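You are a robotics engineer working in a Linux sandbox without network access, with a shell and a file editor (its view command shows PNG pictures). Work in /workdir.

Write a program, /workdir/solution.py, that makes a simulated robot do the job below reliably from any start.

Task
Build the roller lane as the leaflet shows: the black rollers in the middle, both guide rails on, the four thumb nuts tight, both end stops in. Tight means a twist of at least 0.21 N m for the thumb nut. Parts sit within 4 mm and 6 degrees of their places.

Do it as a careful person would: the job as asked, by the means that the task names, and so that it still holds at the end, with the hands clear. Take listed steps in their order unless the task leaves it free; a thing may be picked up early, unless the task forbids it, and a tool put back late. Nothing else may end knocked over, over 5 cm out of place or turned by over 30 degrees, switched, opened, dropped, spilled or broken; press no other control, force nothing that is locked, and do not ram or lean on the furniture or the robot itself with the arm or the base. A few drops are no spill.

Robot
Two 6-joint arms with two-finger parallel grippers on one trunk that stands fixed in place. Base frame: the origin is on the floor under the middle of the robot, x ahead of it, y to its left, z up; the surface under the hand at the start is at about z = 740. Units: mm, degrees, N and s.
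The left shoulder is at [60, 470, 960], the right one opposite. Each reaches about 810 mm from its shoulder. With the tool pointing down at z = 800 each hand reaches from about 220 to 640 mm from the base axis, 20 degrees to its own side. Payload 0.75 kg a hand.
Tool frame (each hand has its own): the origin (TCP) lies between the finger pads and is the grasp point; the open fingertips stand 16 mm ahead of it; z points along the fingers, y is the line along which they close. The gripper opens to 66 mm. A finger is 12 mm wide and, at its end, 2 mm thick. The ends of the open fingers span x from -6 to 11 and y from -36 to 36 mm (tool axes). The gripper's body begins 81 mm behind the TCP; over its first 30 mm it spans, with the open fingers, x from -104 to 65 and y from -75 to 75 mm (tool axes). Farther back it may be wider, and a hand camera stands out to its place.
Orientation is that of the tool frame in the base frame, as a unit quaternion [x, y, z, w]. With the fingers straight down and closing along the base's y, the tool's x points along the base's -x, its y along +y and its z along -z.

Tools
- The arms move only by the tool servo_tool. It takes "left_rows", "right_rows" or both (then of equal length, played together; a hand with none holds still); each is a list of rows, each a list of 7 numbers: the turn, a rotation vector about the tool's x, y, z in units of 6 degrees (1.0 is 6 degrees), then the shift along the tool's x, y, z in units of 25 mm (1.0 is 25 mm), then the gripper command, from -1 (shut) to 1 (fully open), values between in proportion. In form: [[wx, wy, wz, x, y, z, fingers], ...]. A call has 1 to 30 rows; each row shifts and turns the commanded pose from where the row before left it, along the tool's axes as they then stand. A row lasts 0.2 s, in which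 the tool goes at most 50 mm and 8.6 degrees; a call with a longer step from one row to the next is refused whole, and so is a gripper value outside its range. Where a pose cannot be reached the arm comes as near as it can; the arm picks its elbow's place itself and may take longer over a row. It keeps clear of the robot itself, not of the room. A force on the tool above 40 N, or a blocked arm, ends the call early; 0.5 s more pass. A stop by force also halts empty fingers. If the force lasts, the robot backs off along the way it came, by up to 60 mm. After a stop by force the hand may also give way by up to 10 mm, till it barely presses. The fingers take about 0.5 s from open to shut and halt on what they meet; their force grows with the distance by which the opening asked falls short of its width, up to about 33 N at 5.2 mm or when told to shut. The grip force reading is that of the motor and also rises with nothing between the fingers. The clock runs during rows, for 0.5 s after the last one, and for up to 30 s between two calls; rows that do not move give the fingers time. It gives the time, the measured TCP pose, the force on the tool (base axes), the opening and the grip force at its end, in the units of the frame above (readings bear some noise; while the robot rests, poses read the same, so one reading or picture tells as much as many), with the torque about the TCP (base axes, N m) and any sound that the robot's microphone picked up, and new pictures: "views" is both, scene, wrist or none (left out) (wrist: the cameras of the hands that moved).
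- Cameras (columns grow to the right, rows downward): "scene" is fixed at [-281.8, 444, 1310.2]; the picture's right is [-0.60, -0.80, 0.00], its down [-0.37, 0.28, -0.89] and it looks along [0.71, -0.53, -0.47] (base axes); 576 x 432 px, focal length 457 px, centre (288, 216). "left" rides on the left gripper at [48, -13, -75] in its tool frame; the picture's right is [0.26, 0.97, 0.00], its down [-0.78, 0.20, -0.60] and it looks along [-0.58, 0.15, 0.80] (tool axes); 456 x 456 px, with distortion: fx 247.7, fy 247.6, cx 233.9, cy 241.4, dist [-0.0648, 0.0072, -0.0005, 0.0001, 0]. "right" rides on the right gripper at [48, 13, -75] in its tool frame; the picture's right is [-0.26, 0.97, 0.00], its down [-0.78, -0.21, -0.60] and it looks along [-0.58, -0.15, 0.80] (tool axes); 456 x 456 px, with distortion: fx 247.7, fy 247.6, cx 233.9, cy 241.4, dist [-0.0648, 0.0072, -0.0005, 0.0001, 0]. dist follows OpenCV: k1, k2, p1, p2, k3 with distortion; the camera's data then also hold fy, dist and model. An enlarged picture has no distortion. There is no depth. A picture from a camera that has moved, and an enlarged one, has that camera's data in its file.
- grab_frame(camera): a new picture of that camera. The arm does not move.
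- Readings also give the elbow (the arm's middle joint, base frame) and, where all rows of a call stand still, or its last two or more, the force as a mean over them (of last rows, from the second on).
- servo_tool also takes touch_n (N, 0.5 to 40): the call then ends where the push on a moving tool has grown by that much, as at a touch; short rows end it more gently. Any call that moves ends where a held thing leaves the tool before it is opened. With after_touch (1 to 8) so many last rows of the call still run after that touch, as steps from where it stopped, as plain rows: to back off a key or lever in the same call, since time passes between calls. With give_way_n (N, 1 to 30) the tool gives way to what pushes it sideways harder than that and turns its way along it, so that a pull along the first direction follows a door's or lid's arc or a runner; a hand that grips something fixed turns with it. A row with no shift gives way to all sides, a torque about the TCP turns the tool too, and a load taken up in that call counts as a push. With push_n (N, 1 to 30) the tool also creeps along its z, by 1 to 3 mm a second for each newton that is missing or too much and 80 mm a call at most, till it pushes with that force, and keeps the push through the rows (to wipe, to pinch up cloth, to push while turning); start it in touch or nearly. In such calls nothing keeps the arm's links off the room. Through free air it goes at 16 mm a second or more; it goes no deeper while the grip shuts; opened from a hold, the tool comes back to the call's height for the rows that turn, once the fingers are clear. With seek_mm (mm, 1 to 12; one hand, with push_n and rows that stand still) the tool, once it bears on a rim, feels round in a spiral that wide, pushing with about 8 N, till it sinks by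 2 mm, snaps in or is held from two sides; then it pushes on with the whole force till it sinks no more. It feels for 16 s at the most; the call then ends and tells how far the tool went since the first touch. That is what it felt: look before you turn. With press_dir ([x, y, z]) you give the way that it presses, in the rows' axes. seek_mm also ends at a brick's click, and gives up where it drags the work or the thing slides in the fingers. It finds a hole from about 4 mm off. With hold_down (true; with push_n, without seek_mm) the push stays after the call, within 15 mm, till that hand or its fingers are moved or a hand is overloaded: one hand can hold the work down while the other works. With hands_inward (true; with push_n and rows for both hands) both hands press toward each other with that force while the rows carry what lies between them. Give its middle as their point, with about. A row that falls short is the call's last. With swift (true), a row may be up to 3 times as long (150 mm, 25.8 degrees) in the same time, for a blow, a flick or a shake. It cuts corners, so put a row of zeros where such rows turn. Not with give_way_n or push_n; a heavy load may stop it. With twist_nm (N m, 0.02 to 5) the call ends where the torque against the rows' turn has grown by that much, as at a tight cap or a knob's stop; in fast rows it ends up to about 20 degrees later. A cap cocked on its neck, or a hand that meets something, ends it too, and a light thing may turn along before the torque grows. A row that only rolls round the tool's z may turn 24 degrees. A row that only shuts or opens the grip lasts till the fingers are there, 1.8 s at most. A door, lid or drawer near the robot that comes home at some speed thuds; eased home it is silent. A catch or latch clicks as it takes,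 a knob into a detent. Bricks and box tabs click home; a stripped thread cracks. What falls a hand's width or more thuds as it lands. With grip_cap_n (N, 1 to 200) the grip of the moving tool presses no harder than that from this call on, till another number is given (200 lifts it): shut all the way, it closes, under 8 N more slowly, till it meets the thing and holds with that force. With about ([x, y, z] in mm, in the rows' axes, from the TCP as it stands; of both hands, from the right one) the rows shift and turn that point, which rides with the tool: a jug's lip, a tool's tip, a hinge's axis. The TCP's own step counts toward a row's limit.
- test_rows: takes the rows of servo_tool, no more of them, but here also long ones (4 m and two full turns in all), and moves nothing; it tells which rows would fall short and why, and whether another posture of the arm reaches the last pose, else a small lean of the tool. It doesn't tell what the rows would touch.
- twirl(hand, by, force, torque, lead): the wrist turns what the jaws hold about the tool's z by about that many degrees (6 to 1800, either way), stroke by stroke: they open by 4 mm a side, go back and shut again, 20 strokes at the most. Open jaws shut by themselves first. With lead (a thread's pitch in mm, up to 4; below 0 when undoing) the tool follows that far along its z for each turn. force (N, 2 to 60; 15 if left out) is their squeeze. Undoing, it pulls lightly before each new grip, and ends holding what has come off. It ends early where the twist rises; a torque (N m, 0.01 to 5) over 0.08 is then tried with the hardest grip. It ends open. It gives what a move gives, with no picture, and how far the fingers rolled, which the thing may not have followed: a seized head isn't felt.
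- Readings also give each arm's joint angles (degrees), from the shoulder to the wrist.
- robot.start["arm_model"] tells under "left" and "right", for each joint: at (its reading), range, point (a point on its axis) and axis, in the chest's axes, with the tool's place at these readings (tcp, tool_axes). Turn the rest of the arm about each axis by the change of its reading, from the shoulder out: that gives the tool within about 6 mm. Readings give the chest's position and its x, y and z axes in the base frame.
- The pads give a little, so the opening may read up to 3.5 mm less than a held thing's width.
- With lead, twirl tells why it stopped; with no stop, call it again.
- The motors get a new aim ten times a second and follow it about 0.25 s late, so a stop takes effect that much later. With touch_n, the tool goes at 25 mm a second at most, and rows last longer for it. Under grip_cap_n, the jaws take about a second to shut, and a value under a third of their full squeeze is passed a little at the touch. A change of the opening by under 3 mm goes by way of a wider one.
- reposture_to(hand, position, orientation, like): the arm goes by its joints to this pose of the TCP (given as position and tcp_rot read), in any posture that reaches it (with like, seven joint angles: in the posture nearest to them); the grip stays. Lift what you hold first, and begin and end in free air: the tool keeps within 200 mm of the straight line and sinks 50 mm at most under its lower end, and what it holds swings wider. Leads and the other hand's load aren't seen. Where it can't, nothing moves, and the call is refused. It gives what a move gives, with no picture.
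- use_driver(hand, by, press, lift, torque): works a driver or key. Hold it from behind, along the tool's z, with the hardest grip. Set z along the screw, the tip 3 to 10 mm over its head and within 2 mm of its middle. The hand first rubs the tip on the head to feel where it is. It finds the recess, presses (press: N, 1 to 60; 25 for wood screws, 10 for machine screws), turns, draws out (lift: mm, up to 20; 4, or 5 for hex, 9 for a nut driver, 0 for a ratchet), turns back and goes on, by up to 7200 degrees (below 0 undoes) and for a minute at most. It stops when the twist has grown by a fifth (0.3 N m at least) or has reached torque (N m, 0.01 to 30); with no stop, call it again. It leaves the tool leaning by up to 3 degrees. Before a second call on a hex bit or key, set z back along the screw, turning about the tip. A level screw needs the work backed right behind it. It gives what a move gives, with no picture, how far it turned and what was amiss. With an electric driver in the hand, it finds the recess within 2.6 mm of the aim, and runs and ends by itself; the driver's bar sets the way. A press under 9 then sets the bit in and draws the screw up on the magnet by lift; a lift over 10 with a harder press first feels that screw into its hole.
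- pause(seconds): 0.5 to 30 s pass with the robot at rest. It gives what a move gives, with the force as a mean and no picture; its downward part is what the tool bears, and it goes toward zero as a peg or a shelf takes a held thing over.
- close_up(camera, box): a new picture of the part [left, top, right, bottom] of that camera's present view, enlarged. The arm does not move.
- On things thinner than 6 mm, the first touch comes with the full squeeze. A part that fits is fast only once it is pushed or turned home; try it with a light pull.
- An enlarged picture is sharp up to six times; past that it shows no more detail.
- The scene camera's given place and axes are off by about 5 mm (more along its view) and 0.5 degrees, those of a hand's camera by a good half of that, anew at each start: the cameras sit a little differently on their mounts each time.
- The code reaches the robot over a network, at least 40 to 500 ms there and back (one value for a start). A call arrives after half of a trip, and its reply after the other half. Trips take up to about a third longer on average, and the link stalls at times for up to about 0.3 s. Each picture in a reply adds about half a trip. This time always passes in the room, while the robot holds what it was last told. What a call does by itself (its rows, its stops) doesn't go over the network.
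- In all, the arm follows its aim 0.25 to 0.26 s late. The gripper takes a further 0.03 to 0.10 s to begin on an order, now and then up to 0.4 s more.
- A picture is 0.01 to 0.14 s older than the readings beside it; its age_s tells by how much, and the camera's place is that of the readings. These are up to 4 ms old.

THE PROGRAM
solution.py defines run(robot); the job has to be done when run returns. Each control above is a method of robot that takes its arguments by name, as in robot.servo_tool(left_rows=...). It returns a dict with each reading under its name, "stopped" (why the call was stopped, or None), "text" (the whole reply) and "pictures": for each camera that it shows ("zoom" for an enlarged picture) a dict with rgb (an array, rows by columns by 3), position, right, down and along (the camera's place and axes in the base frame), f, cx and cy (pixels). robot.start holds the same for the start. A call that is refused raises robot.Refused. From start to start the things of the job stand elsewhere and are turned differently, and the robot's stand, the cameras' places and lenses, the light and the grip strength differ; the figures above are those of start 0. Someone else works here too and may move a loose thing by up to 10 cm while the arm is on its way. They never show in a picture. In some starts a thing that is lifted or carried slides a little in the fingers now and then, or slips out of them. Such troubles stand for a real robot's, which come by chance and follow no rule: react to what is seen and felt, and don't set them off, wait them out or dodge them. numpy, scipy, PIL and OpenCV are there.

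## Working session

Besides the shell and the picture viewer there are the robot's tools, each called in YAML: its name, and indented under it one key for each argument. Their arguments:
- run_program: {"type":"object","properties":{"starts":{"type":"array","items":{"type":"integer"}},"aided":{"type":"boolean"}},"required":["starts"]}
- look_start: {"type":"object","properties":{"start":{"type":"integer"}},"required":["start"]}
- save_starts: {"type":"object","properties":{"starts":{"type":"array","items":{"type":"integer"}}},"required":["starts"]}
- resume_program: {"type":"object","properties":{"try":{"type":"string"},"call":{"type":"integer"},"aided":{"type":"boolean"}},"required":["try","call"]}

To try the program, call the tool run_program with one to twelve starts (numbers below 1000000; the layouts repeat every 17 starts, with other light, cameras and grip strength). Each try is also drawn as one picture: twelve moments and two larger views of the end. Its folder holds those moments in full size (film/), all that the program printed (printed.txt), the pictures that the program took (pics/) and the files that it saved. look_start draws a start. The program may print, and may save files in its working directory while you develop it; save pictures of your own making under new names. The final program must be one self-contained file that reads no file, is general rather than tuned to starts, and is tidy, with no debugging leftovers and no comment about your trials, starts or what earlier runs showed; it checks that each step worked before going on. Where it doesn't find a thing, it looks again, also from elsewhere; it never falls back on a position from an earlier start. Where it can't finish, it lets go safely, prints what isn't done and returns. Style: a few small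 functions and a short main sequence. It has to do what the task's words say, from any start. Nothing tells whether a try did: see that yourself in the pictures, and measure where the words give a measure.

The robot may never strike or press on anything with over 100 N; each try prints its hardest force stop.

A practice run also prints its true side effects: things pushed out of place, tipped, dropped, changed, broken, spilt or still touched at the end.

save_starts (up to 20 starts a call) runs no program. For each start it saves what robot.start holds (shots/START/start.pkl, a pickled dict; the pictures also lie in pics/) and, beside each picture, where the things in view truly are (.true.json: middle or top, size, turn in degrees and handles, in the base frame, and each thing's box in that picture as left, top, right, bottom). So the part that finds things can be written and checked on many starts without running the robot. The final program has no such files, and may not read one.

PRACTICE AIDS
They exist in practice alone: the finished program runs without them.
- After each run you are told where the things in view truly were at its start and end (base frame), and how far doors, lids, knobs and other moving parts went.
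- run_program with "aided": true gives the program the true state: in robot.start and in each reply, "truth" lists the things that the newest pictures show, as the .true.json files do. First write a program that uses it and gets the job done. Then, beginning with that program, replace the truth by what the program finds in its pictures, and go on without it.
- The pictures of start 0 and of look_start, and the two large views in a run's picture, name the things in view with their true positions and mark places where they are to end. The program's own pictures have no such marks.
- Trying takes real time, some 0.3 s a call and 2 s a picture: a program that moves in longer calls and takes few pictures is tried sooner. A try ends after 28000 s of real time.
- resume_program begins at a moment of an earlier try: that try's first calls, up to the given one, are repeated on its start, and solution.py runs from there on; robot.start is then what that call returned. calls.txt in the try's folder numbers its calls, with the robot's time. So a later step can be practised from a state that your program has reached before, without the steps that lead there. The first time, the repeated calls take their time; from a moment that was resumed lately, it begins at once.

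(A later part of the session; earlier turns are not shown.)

run_program:
  starts: [7,9,11,4]
  aided: true

```text
start 7: the program ran to its end; ended at 216 s after 118 calls; force stops 0; side effects: none; picture: runs/009_start7/film.png
truly, at the start (base frame, mm): short steel roller middle [328.0, 335.0, 771.0], turned -180.0 degrees; short rubber roller middle [484.0, 335.0, 771.0], turned -180.0 degrees; short rubber roller middle [562.0, 335.0, 771.0], turned -180.0 degrees; short steel roller middle [406.0, 335.0, 771.0], turned -180.0 degrees; guide rail middle [282.0, 40.0, 758.0], turned -87.0 degrees; guide rail middle [336.0, -3.0, 758.0], turned -92.0 degrees; end stop middle [502.0, -340.0, 786.0], turned 0.0 degrees; end stop middle [558.0, -340.0, 786.0], turned 0.0 degrees; thumb nut middle [348.0, -497.0, 749.0], turned -81.0 degrees; thumb nut middle [273.0, -188.0, 749.0], turned 113.0 degrees; thumb nut middle [273.0, -367.0, 749.0], turned -3.0 degrees; thumb nut middle [270.0, -285.0, 749.0], turned -51.0 degrees
truly, at the end (base frame, mm): short steel roller middle [328.0, 335.0, 771.0], turned -180.0 degrees; short rubber roller middle [484.0, 335.0, 771.0], turned -180.0 degrees; short rubber roller middle [562.0, 335.0, 771.0], turned -180.0 degrees; short steel roller middle [406.0, 335.0, 771.0], turned -180.0 degrees; guide rail middle [282.0, 40.0, 758.0], turned -87.0 degrees; guide rail middle [336.0, -3.0, 758.0], turned -92.0 degrees; end stop middle [502.0, -340.0, 786.0], turned 0.0 degrees; end stop middle [558.0, -340.0, 786.0], turned 0.0 degrees; thumb nut middle [348.0, -497.0, 749.0], turned -81.0 degrees; thumb nut middle [273.0, -188.0, 749.0], turned 113.0 degrees; thumb nut middle [273.0, -367.0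, 749.0], turned -3.0 degrees; thumb nut middle [270.0, -285.0, 749.0], turned -51.0 degrees; leaflet middle [784.0, -132.0, 873.0], turned -69.0 degrees
 -0.1 ] sd [0.32 0.44 0.28 0.1  0.08 0.05] 0.86 459
None rand right dev [ 0.38 -0.37  0.09  0.04  0.02  0.09] sd [0.31 0.31 0.19 0.06 0.06 0.05] 0.93 429
None rand right dev [ 0.93 -0.18  0.62  0.07  0.48 -0.08] sd [0.29 0.36 0.25 0.08 0.08 0.04] 0.95 516
None rand right dev [ 0.39 -1.37  0.09  0.04 -0.13  0.02] sd [0.45 0.24 0.35 0.05 0.07 0.06] 0.95 463
None rand right dev [ 1.65  0.07 -0.07 -0.11  0.09  0.46] sd [0.42 0.41 0.44 0.07 0.11 0.08] 0.81 251
None rand right dev [ 0.23  0.31 -0.35  0.04  0.12 -0.04] sd [0.34 0.36 0.32 0.07 0.09 0.06] 0.77 271
None rand right dev [-0.3  -1.01 -0.21  0.1   0.14  0.06] sd [0.23 0.34 0.31 0.07 0.07 0.04] 0.72 323
None rand right dev [ 0.91 -0.17 -0.82  0.05  0.03  0.3 ] sd [0.36 0.39 0.4  0.08 0.1  0.08] 0.81 246
None rand right dev [ 3.6   0.08  0.79 -0.09  0.32 -0.28] sd [0.36 0.2  0.24 0.05 0.07 0.05] 0.91 384
None rand right dev [ 1.11  0.44  0.55 -0.1   0.3  -0.08] sd [0.3  0.33 0.29 0.07 0.1  0.06] 0.88 259
None rand right dev [ 1.69 -1.19  0.14  0.03  0.21 -0.12] sd [0.25 0.17 0.17 0.05 0.05 0.03] 0.95 654
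None rand right dev [ 0.68  0.98 -0.72 -0.08  0.2   0.01] sd [0.23 0.29 0.26 0.08 0.07 0.05] 0.81 406
None rand right dev [ 2.18 -0.54 -0.13  0.2   0.22  0.07] sd [0.41 0.36 0.36 0.08 0.06 0.06] 0.91 302
None rand right dev [ 0.76 -0.58 -0.15 -0.07  0.19  0.05] sd [0.27 0.31 0.23 0.1  0.08 0.06] 0.96 255
None rand right dev [ 1.39  1.15 -0.8  -0.11  0.19  0.01] sd [0.38 0.46 0.69 0.12 0.09 0.05] 0.73 241
None rand right dev [ 1.87 -0.28  0.68  0.04  0.16  0.08] sd [0.26 0.24 0.22 0.06 0.06 0.04] 0.93 486
None rand right dev [ 2.3  -0.72  0.18  0.32  0.28 -0.15] sd [0.34 0.33 0.33 0.06 0.06 0.06] 0.91 401
None rand right dev [ 0.78  0.04 -0.17  0.03  0.21 -0.04] sd [0.21 0.32 0.16 0.07 0.06 0.03] 0.88 578
None rand right dev [ 1.94 -0.56  0.71  0.18  0.13 -0.27] sd [0.31 0.21 0.21 0.05 0.06 0.05] 0.91 446
None rand right dev [ 0.3   0.39  0.23 -0.12  0.14  0.04] sd [0.27 0.33 0.26 0.08 0.07 0.05] 0.88 511
None rand right dev [ 0.74  1.12 -1.63 -0.16  0.14 -0.04] sd [0.31 0.36 0.41 0.09 0.09 0.06] 0.82 325
None rand right dev [ 2.4   0.58  0.46 -0.11  0.28 -0.09] sd [0.3  0.26 0.29 0.08 0.07 0.05] 0.88 304
None rand right dev [ 1.05  0.07 -0.45 -0.13  0.35  0.2 ] sd [0.14 0.21 0.2  0.06 0.06 0.04] 0.94 450
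None rand right dev [ 0.21  0.3  -0.79 -0.02  0.07  0.  ] sd [0.31 0.33 0.46 0.11 0.1  0.11] 0.73 165
None rand right dev [ 1.14  0.84  0.31 -0.07  0.13  0.07] sd [0.33 0.34 0.52 0.1  0.1  0.06] 0.77 207

start 9: the program ran to its end; ended at 192 s after 118 calls; force stops 0; side effects: none; picture: runs/009_start9/film.png
truly, at the start (base frame, mm): short steel roller middle [328.0, 285.0, 771.0], turned 180.0 degrees; short rubber roller middle [484.0, 285.0, 771.0], turned 180.0 degrees; short rubber roller middle [562.0, 285.0, 771.0], turned 180.0 degrees; short steel roller middle [406.0, 285.0, 771.0], turned 180.0 degrees; guide rail middle [279.0, 3.0, 758.0], turned -87.0 degrees; guide rail middle [337.0, -10.0, 758.0], turned -93.0 degrees; end stop middle [502.0, -390.0, 786.0], turned 0.0 degrees; end stop middle [558.0, -390.0, 786.0], turned 0.0 degrees; thumb nut middle [346.0, -328.0, 756.0], turned -37.0 degrees; thumb nut middle [308.0, -244.0, 749.0], turned -171.0 degrees; thumb nut middle [268.0, -366.0, 749.0], turned 80.0 degrees; thumb nut middle [261.0, -310.0, 749.0], turned -4.0 degrees
truly, at the end (base frame, mm): short steel roller middle [328.0, 285.0, 771.0], turned 180.0 degrees; short rubber roller middle [484.0, 285.0, 771.0], turned 180.0 degrees; short rubber roller middle [562.0, 285.0, 771.0], turned 180.0 degrees; short steel roller middle [406.0, 285.0, 771.0], turned 180.0 degrees; guide rail middle [279.0, 3.0, 758.0], turned -87.0 degrees; guide rail middle [337.0, -10.0, 758.0], turned -93.0 degrees; end stop middle [502.0, -390.0, 786.0], turned 0.0 degrees; end stop middle [558.0, -390.0, 786.0], turned 0.0 degrees; thumb nut middle [346.0, -328.0, 756.0], turned -37.0 degrees; thumb nut middle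 [308.0, -244.0, 749.0], turned -171.0 degrees; thumb nut middle [268.0, -366.0, 749.0], turned 80.0 degrees; thumb nut middle [261.0, -310.0, 749.0], turned -4.0 degrees; leaflet middle [754.0, 81.0, 873.0], turned -74.0 degrees
  0.02  0.13 -0.14] sd [0.32 0.41 0.29 0.09 0.07 0.05] 0.83 450
None rand right dev [0.6  0.26 0.62 0.22 0.15 0.07] sd [0.33 0.31 0.18 0.06 0.06 0.05] 0.94 451
None rand right dev [ 1.23  0.27 -0.73 -0.11  0.19  0.02] sd [0.26 0.32 0.23 0.07 0.07 0.04] 0.92 520
None rand right dev [ 1.07 -0.32  1.01  0.03  0.05 -0.09] sd [0.39 0.22 0.26 0.05 0.06 0.05] 0.97 535
None rand right dev [ 1.34 -0.1   0.83  0.11  0.19  0.02] sd [0.44 0.39 0.36 0.07 0.11 0.07] 0.76 236
None rand right dev [ 0.73  0.14 -0.19  0.05  0.11 -0.08] sd [0.3  0.31 0.3  0.06 0.08 0.06] 0.81 331
None rand right dev [ 0.44  0.14  0.07  0.1  -0.02 -0.  ] sd [0.22 0.33 0.25 0.06 0.07 0.04] 0.76 368
None rand right dev [1.02 0.49 0.36 0.04 0.1  0.13] sd [0.35 0.32 0.29 0.07 0.1  0.07] 0.81 253
None rand right dev [ 0.63  0.25 -0.01  0.04  0.04 -0.11] sd [0.28 0.31 0.27 0.07 0.1  0.05] 0.87 299
None rand right dev [ 1.55 -1.43 -0.33 -0.    0.04  0.13] sd [0.23 0.16 0.17 0.05 0.05 0.03] 0.95 607
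None rand right dev [ 0.9   0.32 -0.68 -0.18  0.08 -0.01] sd [0.23 0.27 0.24 0.07 0.07 0.05] 0.84 396
None rand right dev [ 0.88 -0.18  0.71  0.2   0.16 -0.09] sd [0.48 0.38 0.39 0.08 0.06 0.06] 0.93 301
None rand right dev [ 0.86 -1.25 -0.01  0.14  0.15  0.02] sd [0.3  0.29 0.23 0.1  0.09 0.06] 0.97 248
None rand right dev [ 0.78  0.67 -0.09 -0.08  0.1   0.07] sd [0.39 0.42 0.6  0.11 0.09 0.05] 0.67 220
None rand right dev [ 1.4  -0.86 -0.19  0.04  0.03 -0.05] sd [0.25 0.23 0.19 0.06 0.06 0.04] 0.93 517
None rand right dev [ 0.66  0.5   0.01  0.09 -0.02  0.07] sd [0.25 0.26 0.2  0.06 0.06 0.03] 0.94 441
None rand right dev [ 2.01 -0.55  0.47  0.16  0.05 -0.07] sd [0.24 0.26 0.19 0.05 0.06 0.04] 0.95 474
None rand right dev [ 0.91  1.04 -0.42  0.07  0.09  0.  ] sd [0.17 0.28 0.16 0.07 0.05 0.03] 0.92 596
None rand right dev [ 2.25 -0.84  0.32 -0.08  0.23  0.  ] sd [0.29 0.21 0.17 0.05 0.06 0.04] 0.90 456
None rand right dev [ 0.6   0.38  0.13 -0.05  0.12 -0.13] sd [0.28 0.31 0.24 0.07 0.08 0.05] 0.86 482
None rand right dev [ 0.9   0.51 -0.62 -0.01  0.05 -0.01] sd [0.31 0.36 0.45 0.08 0.1  0.06] 0.70 268
None rand right dev [ 1.79 -0.22  0.56  0.19  0.15 -0.14] sd [0.27 0.25 0.28 0.08 0.06 0.04] 0.93 321
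None rand right dev [ 0.75  0.44  0.62  0.08  0.02 -0.01] sd [0.14 0.21 0.2  0.06 0.06 0.04] 0.90 461
None rand right dev [ 0.53  0.3  -0.29 -0.01  0.1  -0.06] sd [0.27 0.32 0.4  0.1  0.1  0.08] 0.72 192
None rand right dev [ 0.45  0.44  0.34  0.05 -0.02 -0.03] sd [0.28 0.27 0.34 0.09 0.1  0.05] 0.67 200

start 11: the program ran to its end; ended at 194 s after 118 calls; force stops 0; side effects: none; picture: runs/009_start11/film.png
truly, at the start (base frame, mm): short steel roller middle [328.0, 285.0, 771.0], turned 180.0 degrees; short rubber roller middle [484.0, 285.0, 771.0], turned 180.0 degrees; short rubber roller middle [562.0, 285.0, 771.0], turned 180.0 degrees; short steel roller middle [406.0, 285.0, 771.0], turned 180.0 degrees; guide rail middle [278.0, -35.0, 758.0], turned -92.0 degrees; guide rail middle [341.0, -44.0, 758.0], turned -87.0 degrees; end stop middle [502.0, -390.0, 786.0], turned 0.0 degrees; end stop middle [558.0, -390.0, 786.0], turned 0.0 degrees; thumb nut middle [381.0, -522.0, 749.0], turned -143.0 degrees; thumb nut middle [362.0, -358.0, 755.0], turned -4.0 degrees; thumb nut middle [277.0, -366.0, 749.0], turned -161.0 degrees; thumb nut middle [295.0, -253.0, 749.0], turned -42.0 degrees
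truly, at the end (base frame, mm): short steel roller middle [328.0, 285.0, 771.0], turned 180.0 degrees; short rubber roller middle [484.0, 285.0, 771.0], turned 180.0 degrees; short rubber roller middle [562.0, 285.0, 771.0], turned 180.0 degrees; short steel roller middle [406.0, 285.0, 771.0], turned 180.0 degrees; guide rail middle [278.0, -35.0, 758.0], turned -92.0 degrees; guide rail middle [341.0, -44.0, 758.0], turned -87.0 degrees; end stop middle [502.0, -390.0, 786.0], turned 0.0 degrees; end stop middle [558.0, -390.0, 786.0], turned 0.0 degrees; thumb nut middle [295.0, -253.0, 749.0], turned -42.0 degrees; leaflet middle [816.0, -53.0, 873.0], turned -107.0 degrees
 -0.12  0.12] sd [0.3  0.41 0.27 0.09 0.07 0.05] 0.82 420
None rand right dev [ 0.8  -0.87 -0.26  0.14 -0.08 -0.07] sd [0.3  0.29 0.18 0.06 0.06 0.05] 0.94 440
None rand right dev [ 0.53  0.09  0.35  0.24  0.18 -0.03] sd [0.24 0.32 0.21 0.07 0.07 0.03] 0.96 588
None rand right dev [ 1.29 -0.77  0.51  0.23  0.01  0.09] sd [0.39 0.22 0.27 0.05 0.07 0.05] 0.97 528
None rand right dev [ 2.9   0.1   0.88 -0.05  0.27  0.31] sd [0.38 0.4  0.42 0.07 0.11 0.08] 0.86 262
None rand right dev [-0.21 -0.21 -0.44  0.06  0.08  0.08] sd [0.3  0.33 0.32 0.06 0.08 0.06] 0.85 342
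None rand right dev [ 0.22  0.15  0.06  0.03  0.   -0.05] sd [0.21 0.31 0.23 0.06 0.06 0.04] 0.77 387
None rand right dev [ 0.46  0.77 -0.1   0.01  0.12  0.05] sd [0.35 0.36 0.31 0.08 0.1  0.08] 0.82 251
None rand right dev [ 0.86 -0.52  0.8   0.14  0.27 -0.12] sd [0.28 0.32 0.26 0.07 0.1  0.05] 0.88 283
None rand right dev [ 1.5  -1.83 -0.21  0.05 -0.07 -0.07] sd [0.25 0.15 0.16 0.04 0.05 0.03] 0.96 661
None rand right dev [ 1.13  0.98 -0.98  0.11  0.11 -0.13] sd [0.23 0.27 0.26 0.07 0.07 0.05] 0.85 431
None rand right dev [ 1.86 -0.63 -0.2   0.17  0.13 -0.02] sd [0.45 0.35 0.38 0.08 0.06 0.06] 0.93 286
None rand right dev [ 1.27 -0.9   0.57  0.01  0.29  0.07] sd [0.29 0.31 0.23 0.1  0.08 0.06] 0.96 245
None rand right dev [ 0.98  0.72 -1.21  0.01  0.12 -0.12] sd [0.4  0.44 0.64 0.12 0.09 0.05] 0.68 218
None rand right dev [ 1.52 -1.34  0.58  0.15  0.03  0.04] sd [0.25 0.22 0.18 0.06 0.06 0.04] 0.97 519
None rand right dev [ 0.24  0.08  0.27  0.06  0.18 -0.15] sd [0.25 0.25 0.2  0.06 0.06 0.03] 0.93 453
None rand right dev [ 2.32 -0.84  0.49  0.33  0.08 -0.08] sd [0.29 0.3  0.26 0.06 0.06 0.05] 0.95 435
None rand right dev [ 0.56  0.14 -0.31  0.04  0.13 -0.14] sd [0.17 0.28 0.15 0.07 0.05 0.03] 0.95 593
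None rand right dev [ 2.7  -0.99  0.73  0.12  0.12  0.02] sd [0.31 0.21 0.18 0.05 0.06 0.04] 0.90 446
None rand right dev [0.64 0.28 0.16 0.04 0.06 0.02] sd [0.26 0.33 0.26 0.07 0.08 0.05] 0.87 523
None rand right dev [ 1.19  0.93 -0.4   0.06  0.13 -0.1 ] sd [0.29 0.35 0.37 0.08 0.08 0.06] 0.78 321
None rand right dev [ 2.38 -0.06  0.38  0.03  0.17  0.09] sd [0.3  0.26 0.3  0.08 0.07 0.05] 0.92 296
None rand right dev [ 0.97  0.32  0.45  0.04 -0.02 -0.01] sd [0.13 0.2  0.17 0.05 0.05 0.04] 0.96 494
None rand right dev [ 0.77  0.74 -0.45 -0.05  0.19 -0.09] sd [0.28 0.33 0.42 0.11 0.11 0.08] 0.74 176
None rand right dev [ 0.6   0.52 -0.18 -0.    0.08  0.09] sd [0.32 0.32 0.47 0.1  0.1  0.06] 0.69 196

start 4: the program ran to its end; ended at 242 s after 118 calls; force stops 0; side effects: none; picture: runs/009_start4/film.png
truly, at the start (base frame, mm): short steel roller middle [378.0, 285.0, 771.0], turned 180.0 degrees; short rubber roller middle [534.0, 285.0, 771.0], turned 180.0 degrees; short rubber roller middle [612.0, 285.0, 771.0], turned 180.0 degrees; short steel roller middle [456.0, 285.0, 771.0], turned 180.0 degrees; guide rail middle [324.0, -13.0, 758.0], turned -86.0 degrees; guide rail middle [402.0, -10.0, 758.0], turned -89.0 degrees; end stop middle [552.0, -390.0, 786.0], turned 0.0 degrees; end stop middle [608.0, -390.0, 786.0], turned 0.0 degrees; thumb nut middle [346.0, -221.0, 749.0], turned 175.0 degrees; thumb nut middle [445.0, -506.0, 749.0], turned -55.0 degrees; thumb nut middle [309.0, -378.0, 749.0], turned 74.0 degrees; thumb nut middle [415.0, -353.0, 755.0], turned 119.0 degrees
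truly, at the end (base frame, mm): short steel roller middle [378.0, 285.0, 771.0], turned 180.0 degrees; short rubber roller middle [534.0, 285.0, 771.0], turned 180.0 degrees; short rubber roller middle [612.0, 285.0, 771.0], turned 180.0 degrees; short steel roller middle [456.0, 285.0, 771.0], turned 180.0 degrees; guide rail middle [324.0, -13.0, 758.0], turned -86.0 degrees; guide rail middle [402.0, -10.0, 758.0], turned -89.0 degrees; end stop middle [552.0, -390.0, 786.0], turned 0.0 degrees; end stop middle [608.0, -390.0, 786.0], turned 0.0 degrees; thumb nut middle [346.0, -221.0, 749.0], turned 175.0 degrees; thumb nut middle [445.0, -506.0, 749.0], turned -55.0 degrees; thumb nut middle [309.0, -378.0, 749.0], turned 74.0 degrees; thumb nut middle [415.0, -353.0, 755.0], turned 119.0 degrees; leaflet middle [777.0, 48.0, 873.0], turned -89.0 degrees
  0.22] sd [0.3  0.4  0.27 0.09 0.07 0.05] 0.84 436
None rand right dev [-0.01 -0.86 -0.38 -0.02 -0.16 -0.05] sd [0.29 0.28 0.17 0.06 0.06 0.05] 0.93 451
None rand right dev [ 0.06 -1.62  1.38  0.55  0.06  0.01] sd [0.23 0.29 0.23 0.07 0.07 0.03] 0.96 526
None rand right dev [ 0.47 -0.77  0.27  0.09 -0.19  0.18] sd [0.38 0.19 0.25 0.04 0.06 0.05] 0.97 533
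None rand right dev [ 0.72 -0.03  0.19  0.08  0.12  0.22] sd [0.41 0.41 0.36 0.08 0.1  0.07] 0.75 231
None rand right dev [-0.03  0.71  0.12  0.14  0.07 -0.21] sd [0.31 0.33 0.29 0.06 0.08 0.06] 0.73 284
None rand right dev [-0.12 -0.12  0.03  0.15 -0.07 -0.22] sd [0.21 0.29 0.21 0.06 0.06 0.03] 0.77 403
None rand right dev [ 0.63  0.63 -0.07 -0.02  0.06  0.44] sd [0.34 0.34 0.3  0.07 0.1  0.08] 0.82 247
None rand right dev [ 0.13 -0.43  0.35  0.17  0.07 -0.23] sd [0.27 0.31 0.25 0.07 0.09 0.05] 0.89 280
None rand right dev [ 3.17 -1.    0.29  0.18  0.03  0.14] sd [0.2  0.17 0.17 0.05 0.06 0.05] 0.82 409
None rand right dev [ 1.14 -1.34 -0.5  -0.03 -0.03 -0.04] sd [0.22 0.15 0.16 0.04 0.05 0.03] 0.95 658
None rand right dev [ 1.34  0.84 -0.8   0.22  0.12 -0.04] sd [0.22 0.26 0.25 0.07 0.07 0.05] 0.85 424
None rand right dev [ 1.21 -0.64 -0.05  0.22  0.02  0.23] sd [0.47 0.36 0.39 0.07 0.07 0.06] 0.93 300
None rand right dev [ 1.23 -0.78  0.11  0.01  0.25 -0.13] sd [0.3  0.3  0.22 0.1  0.09 0.06] 0.97 249
None rand right dev [ 0.79  0.91  0.94 -0.06  0.09 -0.11] sd [0.35 0.46 0.66 0.13 0.08 0.05] 0.72 236
None rand right dev [ 2.06 -0.46  0.05  0.08  0.06  0.2 ] sd [0.24 0.23 0.19 0.06 0.06 0.04] 0.94 491
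None rand right dev [ 1.86 -0.79  0.55  0.3  -0.11  0.12] sd [0.29 0.32 0.25 0.06 0.06 0.06] 0.94 460
None rand right dev [ 0.58  0.21 -0.32  0.25  0.04 -0.19] sd [0.18 0.3  0.16 0.07 0.05 0.03] 0.93 610
None rand right dev [ 3.18 -0.25  0.25  0.11  0.06 -0.01] sd [0.21 0.19 0.15 0.05 0.05 0.04] 0.94 507
None rand right dev [ 1.32  0.85  0.13 -0.05  0.19  0.13] sd [0.27 0.35 0.26 0.07 0.08 0.05] 0.87 502
None rand right dev [ 0.27  0.89 -0.7   0.1  -0.01 -0.29] sd [0.29 0.38 0.35 0.09 0.08 0.05] 0.82 340
None rand right dev [ 2.08 -0.24  0.41  0.17  0.07  0.15] sd [0.29 0.26 0.29 0.08 0.07 0.04] 0.92 306
None rand right dev [ 0.74  0.08  0.14  0.14 -0.05 -0.09] sd [0.14 0.22 0.18 0.06 0.05 0.04] 0.94 488
None rand right dev [ 0.72  0.78 -0.48 -0.07  0.18 -0.11] sd [0.25 0.33 0.37 0.11 0.1  0.08] 0.74 182
None rand right dev [ 0.44  0.57  0.29  0.02  0.05 -0.08] sd [0.27 0.31 0.36 0.1  0.1  0.06] 0.71 194
```

```bash
cd /workdir && ls && wc -l src/*.py dev/*.py && cat src/a_geom.py src/b_kin.py src/b_model.py
```

```text
__pycache__
build.sh
dev
mont.py
pics
runs
shots
solution.py
src
start0
tri.py
  153 src/a_geom.py
   33 src/b_kin.py
   85 src/b_model.py
  248 src/c_vision.py
  135 src/d_arm.py
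   34 src/e_cell.py
   45 dev/base0.py
   47 dev/cal1.py
   68 dev/cal2.py
   15 dev/draw.py
  231 dev/head0.py
   49 dev/pmodel.py
   33 dev/tools.py
   32 dev/x_err.py
 1208 total
import cv2
import numpy as np
from scipy.spatial.transform import Rotation

X, Y, Z = np.eye(3)


# ---------------------------------------------------------------- poses

def unit(v):
    v = np.asarray(v, float)
    return v / np.maximum(np.linalg.norm(v, axis=-1, keepdims=True), 1e-12)


def turn(axis, degrees):
    return cv2.Rodrigues(unit(axis) * np.radians(degrees))[0]


def pose(position=(0, 0, 0), rotation=None):
    t = np.eye(4)
    t[:3, 3] = position
    if rotation is not None:
        t[:3, :3] = rotation
    return t


def inv(t):
    return pose(-t[:3, :3].T @ t[:3, 3], t[:3, :3].T)


def apply(t, points):
    return np.asarray(points, float) @ t[:3, :3].T + t[:3, 3]


def from_twist(v):
    """Pose from three shifts (mm) and a rotation vector (degrees)."""
    return pose(v[:3], cv2.Rodrigues(np.radians(np.asarray(v[3:], float)))[0])


def to_twist(t):
    return np.r_[t[:3, 3], np.degrees(Rotation.from_matrix(t[:3, :3]).as_rotvec())]


def shifted(t, by):
    return pose(t[:3, 3] + by, t[:3, :3])


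def gap(a, b):
    """Distance (mm) and angle (degrees) between two poses."""
    v = to_twist(inv(a) @ b)
    return np.linalg.norm(v[:3]), np.linalg.norm(v[3:])


def blend(a, b, share):
    return a @ from_twist(to_twist(inv(a) @ b) * share)


def spread(*sigmas):
    """Covariance from two (mm, degrees) or six standard deviations."""
    return np.diag(np.repeat(np.array(sigmas, float), 6 // len(sigmas)) ** 2)


# ---------------------------------------------------------------- shapes

class Solid:
    """A convex solid between two polygons, with optional holes through it."""

    def __init__(self, lower, upper, paint, holes=(), sharp=True):
        n = len(lower)
        self.corners = v = np.vstack([lower, upper]).astype(float)
        self.paint, self.holes, self.sharp = paint, holes, sharp
        i = np.arange(n)
        j = (i + 1) % n
        caps = [np.cross(v[k + i], v[k + j]).sum(0) for k in (0, n)]
        normals = unit(np.vstack([caps, np.cross(v[n + j] - v[i], v[n + i] - v[j])]))
        on_face = v[np.r_[0, n, i]]
        self.normals = normals * np.sign(((on_face - v.mean(0)) * normals).sum(1))[:, None]
        self.offsets = (self.normals * on_face).sum(1)
        self.edges = np.c_[np.r_[i, n + i, j], np.r_[j, n + j, n + j]]
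        self.faces = np.c_[np.r_[0 * i, 0 * i + 1, 2 + i], np.r_[2 + i, 2 + i, 2 + j]]
        self.middle = v.mean(0)
        self.radius = np.linalg.norm(v - self.middle, axis=1).max()

    def span(self, eye, rays):
        rate = rays @ self.normals.T
        t = (self.offsets - self.normals @ eye) / np.where(rate == 0, 1e-12, rate)
        return np.where(rate < 0, t, -np.inf).max(1), np.where(rate >= 0, t, np.inf).min(1)

    def hit(self, eye, rays):
        """Distance along each ray to the solid, infinite for a miss."""
        enter, leave = self.span(eye, rays)
        for hole in self.holes:
            start, end = hole.span(eye, rays)
            enter = np.where((start <= enter + 1e-6) & (enter <= end), end + 1e-6, enter)
        return np.where((enter < leave) & (enter > 0), enter, np.inf)

    def outline(self, eye):
        """End points of the edges that can bound the solid as seen from the eye."""
        front = self.normals @ eye > self.offsets
        edges = [self.corners[self.edges[front[self.faces[:, 0]] != front[self.faces[:, 1]]]]]
        edges += [h.corners[h.edges[h.faces[:, 0] < 2]] for h in self.holes]
        return np.concatenate(edges)


def prism(profile, axis, low, high, paint, **more):
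    ends = [np.insert(np.array(profile, float), axis, at, axis=1) for at in (low, high)]
    return Solid(*ends, paint, **more)


def rectangle(a, b):
    return [(a[0], b[0]), (a[1], b[0]), (a[1], b[1]), (a[0], b[1])]


def box(x, y, z, paint, **more):
    return prism(rectangle(x, y), 2, *z, paint, **more)


def circle(middle, radius, n):
    a = np.arange(n) * 2 * np.pi / n
    return np.add(middle, radius * (1 + (np.pi / n) ** 2 / 3) * np.c_[np.cos(a), np.sin(a)])


def cylinder(middle, radius, axis, low, high, paint, n=24, **more):
    return prism(circle(middle, radius, n), axis, low, high, paint, **more)


def taper(a, b, axis, paint, **more):
    """A solid between two cross sections, each given as (profile, place on the axis)."""
    return Solid(*[np.insert(np.array(p, float), axis, at, axis=1) for p, at in (a, b)], paint, **more)


class Body:
    """Something rigid: its solids, its pose on its parent and how well that is known."""

    def __init__(self, solids=(), local=None, parent=None, cov=None, kind=None):
        self.solids, self.parent, self.kind = list(solids), parent, kind
        self.local = np.eye(4) if local is None else local
        self.cov = cov

    @property
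    def pose(self):
        return self.local if self.parent is None else self.parent.pose @ self.local

    @property
    def position(self):
        return self.pose[:3, 3]

    def rides_on(self, other):
        return self is other or (self.parent is not None and self.parent.rides_on(other))

    def put(self, where, parent, cov):
        self.local = where if parent is None else inv(parent.pose) @ where
        self.parent, self.cov = parent, cov


# ---------------------------------------------------------------- arm geometry

UPPER_ARM, FOREARM, HAND = np.array([60.0, 0, 300.0]), 300.0, 199.8
JOINT_LOW = np.array([-175.0, -104, 2, -175, -105, -175])
JOINT_HIGH = np.array([175.0, 70, 178, 175, 126, 175])


def links(shoulder, q):
    """Tool pose, joint axes and points on them, for six joint angles."""
    base = turn(Z, q[0])
    elbow = shoulder + base @ turn(Y, q[1]) @ UPPER_ARM
    fore = base @ turn(Y, q[1] + q[2])
    wrist = elbow + FOREARM * fore[:, 2]
    rolled = fore @ turn(Z, q[3])
    tool = rolled @ turn(Y, q[4]) @ turn(Z, q[5])
    axes = np.array([Z, base[:, 1], base[:, 1], fore[:, 2], rolled[:, 1], tool[:, 2]])
    return pose(wrist + HAND * tool[:, 2], tool), axes, np.array([shoulder, shoulder, elbow, wrist, wrist, wrist])


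def joints(shoulder, tool):
    """Joint angles for a tool pose; a wrist out of reach gives a shoulder angle over its limit."""
    w = tool[:3, 3] - HAND * tool[:3, 2] - shoulder
    upper, far = np.linalg.norm(UPPER_ARM), np.linalg.norm(w)
    bent = np.arctan2(UPPER_ARM[0], UPPER_ARM[2])
    elbow = np.arccos(np.clip((far ** 2 - upper ** 2 - FOREARM ** 2) / (2 * upper * FOREARM), -1, 1))
    lift = np.arctan2(np.hypot(w[0], w[1]), w[2]) - np.arctan2(FOREARM * np.sin(elbow), upper + FOREARM * np.cos(elbow))
    q = np.degrees([np.arctan2(w[1], w[0]), lift - bent, elbow + bent])
    r = (turn(Z, q[0]) @ turn(Y, q[1] + q[2])).T @ tool[:3, :3]
    wrist = np.degrees([np.arctan2(r[1, 2], r[0, 2]), np.arccos(np.clip(r[2, 2], -1, 1)), np.arctan2(r[2, 1], -r[2, 0])])
    q[1] += 90 * (far > upper + FOREARM)
    return np.r_[q, wrist]


# ---------------------------------------------------------------- the parts (mm)
# Lane axes: origin on the table under the middle of the frame, x across the lane, y along it.

TABLE_Z = 740.0
BAR_X, BAR_TOP, STUD_Y, STUD_TOP = 90.0, 60.0, 150.0, 80.0
NOTCHES, AXLE_Z = (-112.5, -37.5, 37.5, 112.5), 54.5
SLOT_Y, STOP_Z = 190.0, 12.5
RACK_X, RACK_Y, RACK_Z = (-167.0, -89.0, -11.0, 67.0), 335.0, 31.0
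HOLDER_X, HOLDER_Y, HOLDER_Z = (7.0, 63.0), -340.0, 5.0
TRAY, TRAY_HALF, TRAY_Z = (-125.0, -310.0), 60.0, 5.0
ROLLER_RADIUS, RAIL_FOOT, FIN_TOP, FIN_END, STOP_TOP = 24.9, 3.2, 35.0, 107.2, 80.0
NUT_RADIUS, NUT_TOP, PITCH = 13.5, 18.0, 1.25
FINGERTIP = 16.5


def frame_solids():
    cuts = [(-SLOT_Y, 2.9)] + [(y, 4.8) for y in NOTCHES] + [(SLOT_Y, 2.9)]
    teeth = np.reshape([-204.8] + [y + s * half for y, half in cuts for s in (-1, 1)] + [204.8], (-1, 2))
    solids = []
    for side in (-1, 1):
        x, top = (side * BAR_X - 12.85, side * BAR_X + 12.85), BAR_TOP - .1
        solids += [box(x, (-204.8, 204.8), (.4, 38), "black"), box(x, (-187.1, 187.1), (38, 50.5), "black"),
                   box((-77, 77), (side * 149.5 - 19.5, side * 149.5 + 19.5), (0, 6), "steel")]
        for k, (a, b) in enumerate(teeth):
            foot, ca, cb = 38 if k in (0, 6) else 50.5, .3 if k == 0 else 2, .3 if k == 6 else 2
            profile = [(a, foot), (b, foot), (b, top - cb), (b - cb, top), (a + ca, top), (a, top - ca)]
            solids.append(prism(profile, 0, *x, "black"))
        solids += [cylinder((side * BAR_X, y), 3.9, 2, top, STUD_TOP - .3, "steel", 12) for y in (-STUD_Y, STUD_Y)]
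    return solids


def stand_solids():
    """The nut tray, the holder of the end stops and the roller rack."""
    both = np.array([-1, 1])
    solids = [box(TRAY[0] + TRAY_HALF * both, TRAY[1] + TRAY_HALF * both, (.3, TRAY_Z), "grey"),
              box(np.mean(HOLDER_X) + 44.7 * both, HOLDER_Y + 84.8 * both, (.3, 4.4), "grey")]
    solids += [box(x + s * 5.5 + 2.5 * both, HOLDER_Y + 60 * both, (4, 20), "cap", sharp=False)
               for x in HOLDER_X for s in both]
    return solids + [box((RACK_X[0] - 32, RACK_X[-1] + 32), RACK_Y + s * 50 + 8 * both, (0, 10), "cap", sharp=False)
                     for s in both]


def roller_solids(paint):
    solids = [cylinder((0, 0), ROLLER_RADIUS, 0, -70.2, 70.2, paint, 32), cylinder((0, 0), 4, 0, -91, 91, "steel", 12)]
    for s in (-1, 1):
        solids += [taper((circle((0, 0), ROLLER_RADIUS, 32), s * 70.2), (circle((0, 0), 24, 32), s * 73), 0, "cap"),
                   cylinder((0, 0), 9, 0, s * 73, s * 74, "steel", 12, sharp=False)]
    return solids


def rail_solids():
    holes = [cylinder((y, 0), 4.7, 2, 0, RAIL_FOOT, "blue", 16) for y in (-STUD_Y, STUD_Y)]
    return [box((-165, 165), (-12, 12), (0, RAIL_FOOT), "blue", holes=holes),
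            box((-FIN_END, FIN_END), (-2.5, 2.5), (RAIL_FOOT, FIN_TOP), "blue")]


def stop_solids():
    plate = [(-88.5, 25.5), (88.5, 25.5), (88.5, STOP_TOP - 4), (84.5, STOP_TOP), (-84.5, STOP_TOP), (-88.5, STOP_TOP - 4)]
    return [prism(plate, 1, -2, 2, "yellow"), box((-75, 75), (-2, 2), (0, 25.5), "yellow")]


def nut_solids():
    return [cylinder((0, 0), NUT_RADIUS, 2, 5.3, NUT_TOP, "red"), cylinder((0, 0), 8, 2, 0, 5.3, "brass", 12, sharp=False)]


def finger_solids(side):
    section = lambda x, y, z: (rectangle(x, side * np.array(y)), z)
    tip, middle = section((-3.7, 6.4), (0, 1.6), FINGERTIP), section((-17.9, 15.1), (3.8, 19.4), -25.6)
    return [taper(tip, middle, 2, "hand"), taper(middle, section((-32, 21), (4.5, 26), -46), 2, "hand", sharp=False),
            box((-37, 27), (side * 4, side * 27), (-62, -44), "hand", sharp=False),
            box((-30, 19), (side * 4, side * 27), (-81, -62), "hand", sharp=False)]


def palm_solids():
    """The slide, the motor and the two camera mounts of a gripper."""
    return [box((-37, 26), (-75, 75), (-104, -81), "hand", sharp=False),
            box((-45, 26), (-30, 30), (-215, -104), "hand", sharp=False),
            prism([(-45, -135), (-82, -140), (-118, -120), (-110, -95), (-45, -115)], 1, -28, 28, "hand", sharp=False),
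            box((26, 66), (-24, 24), (-100, -77), "hand", sharp=False)]


SHAPES = {"steel": roller_solids("steel"), "black": roller_solids("black"), "rail": rail_solids(),
          "stop": stop_solids(), "nut": nut_solids()}
```

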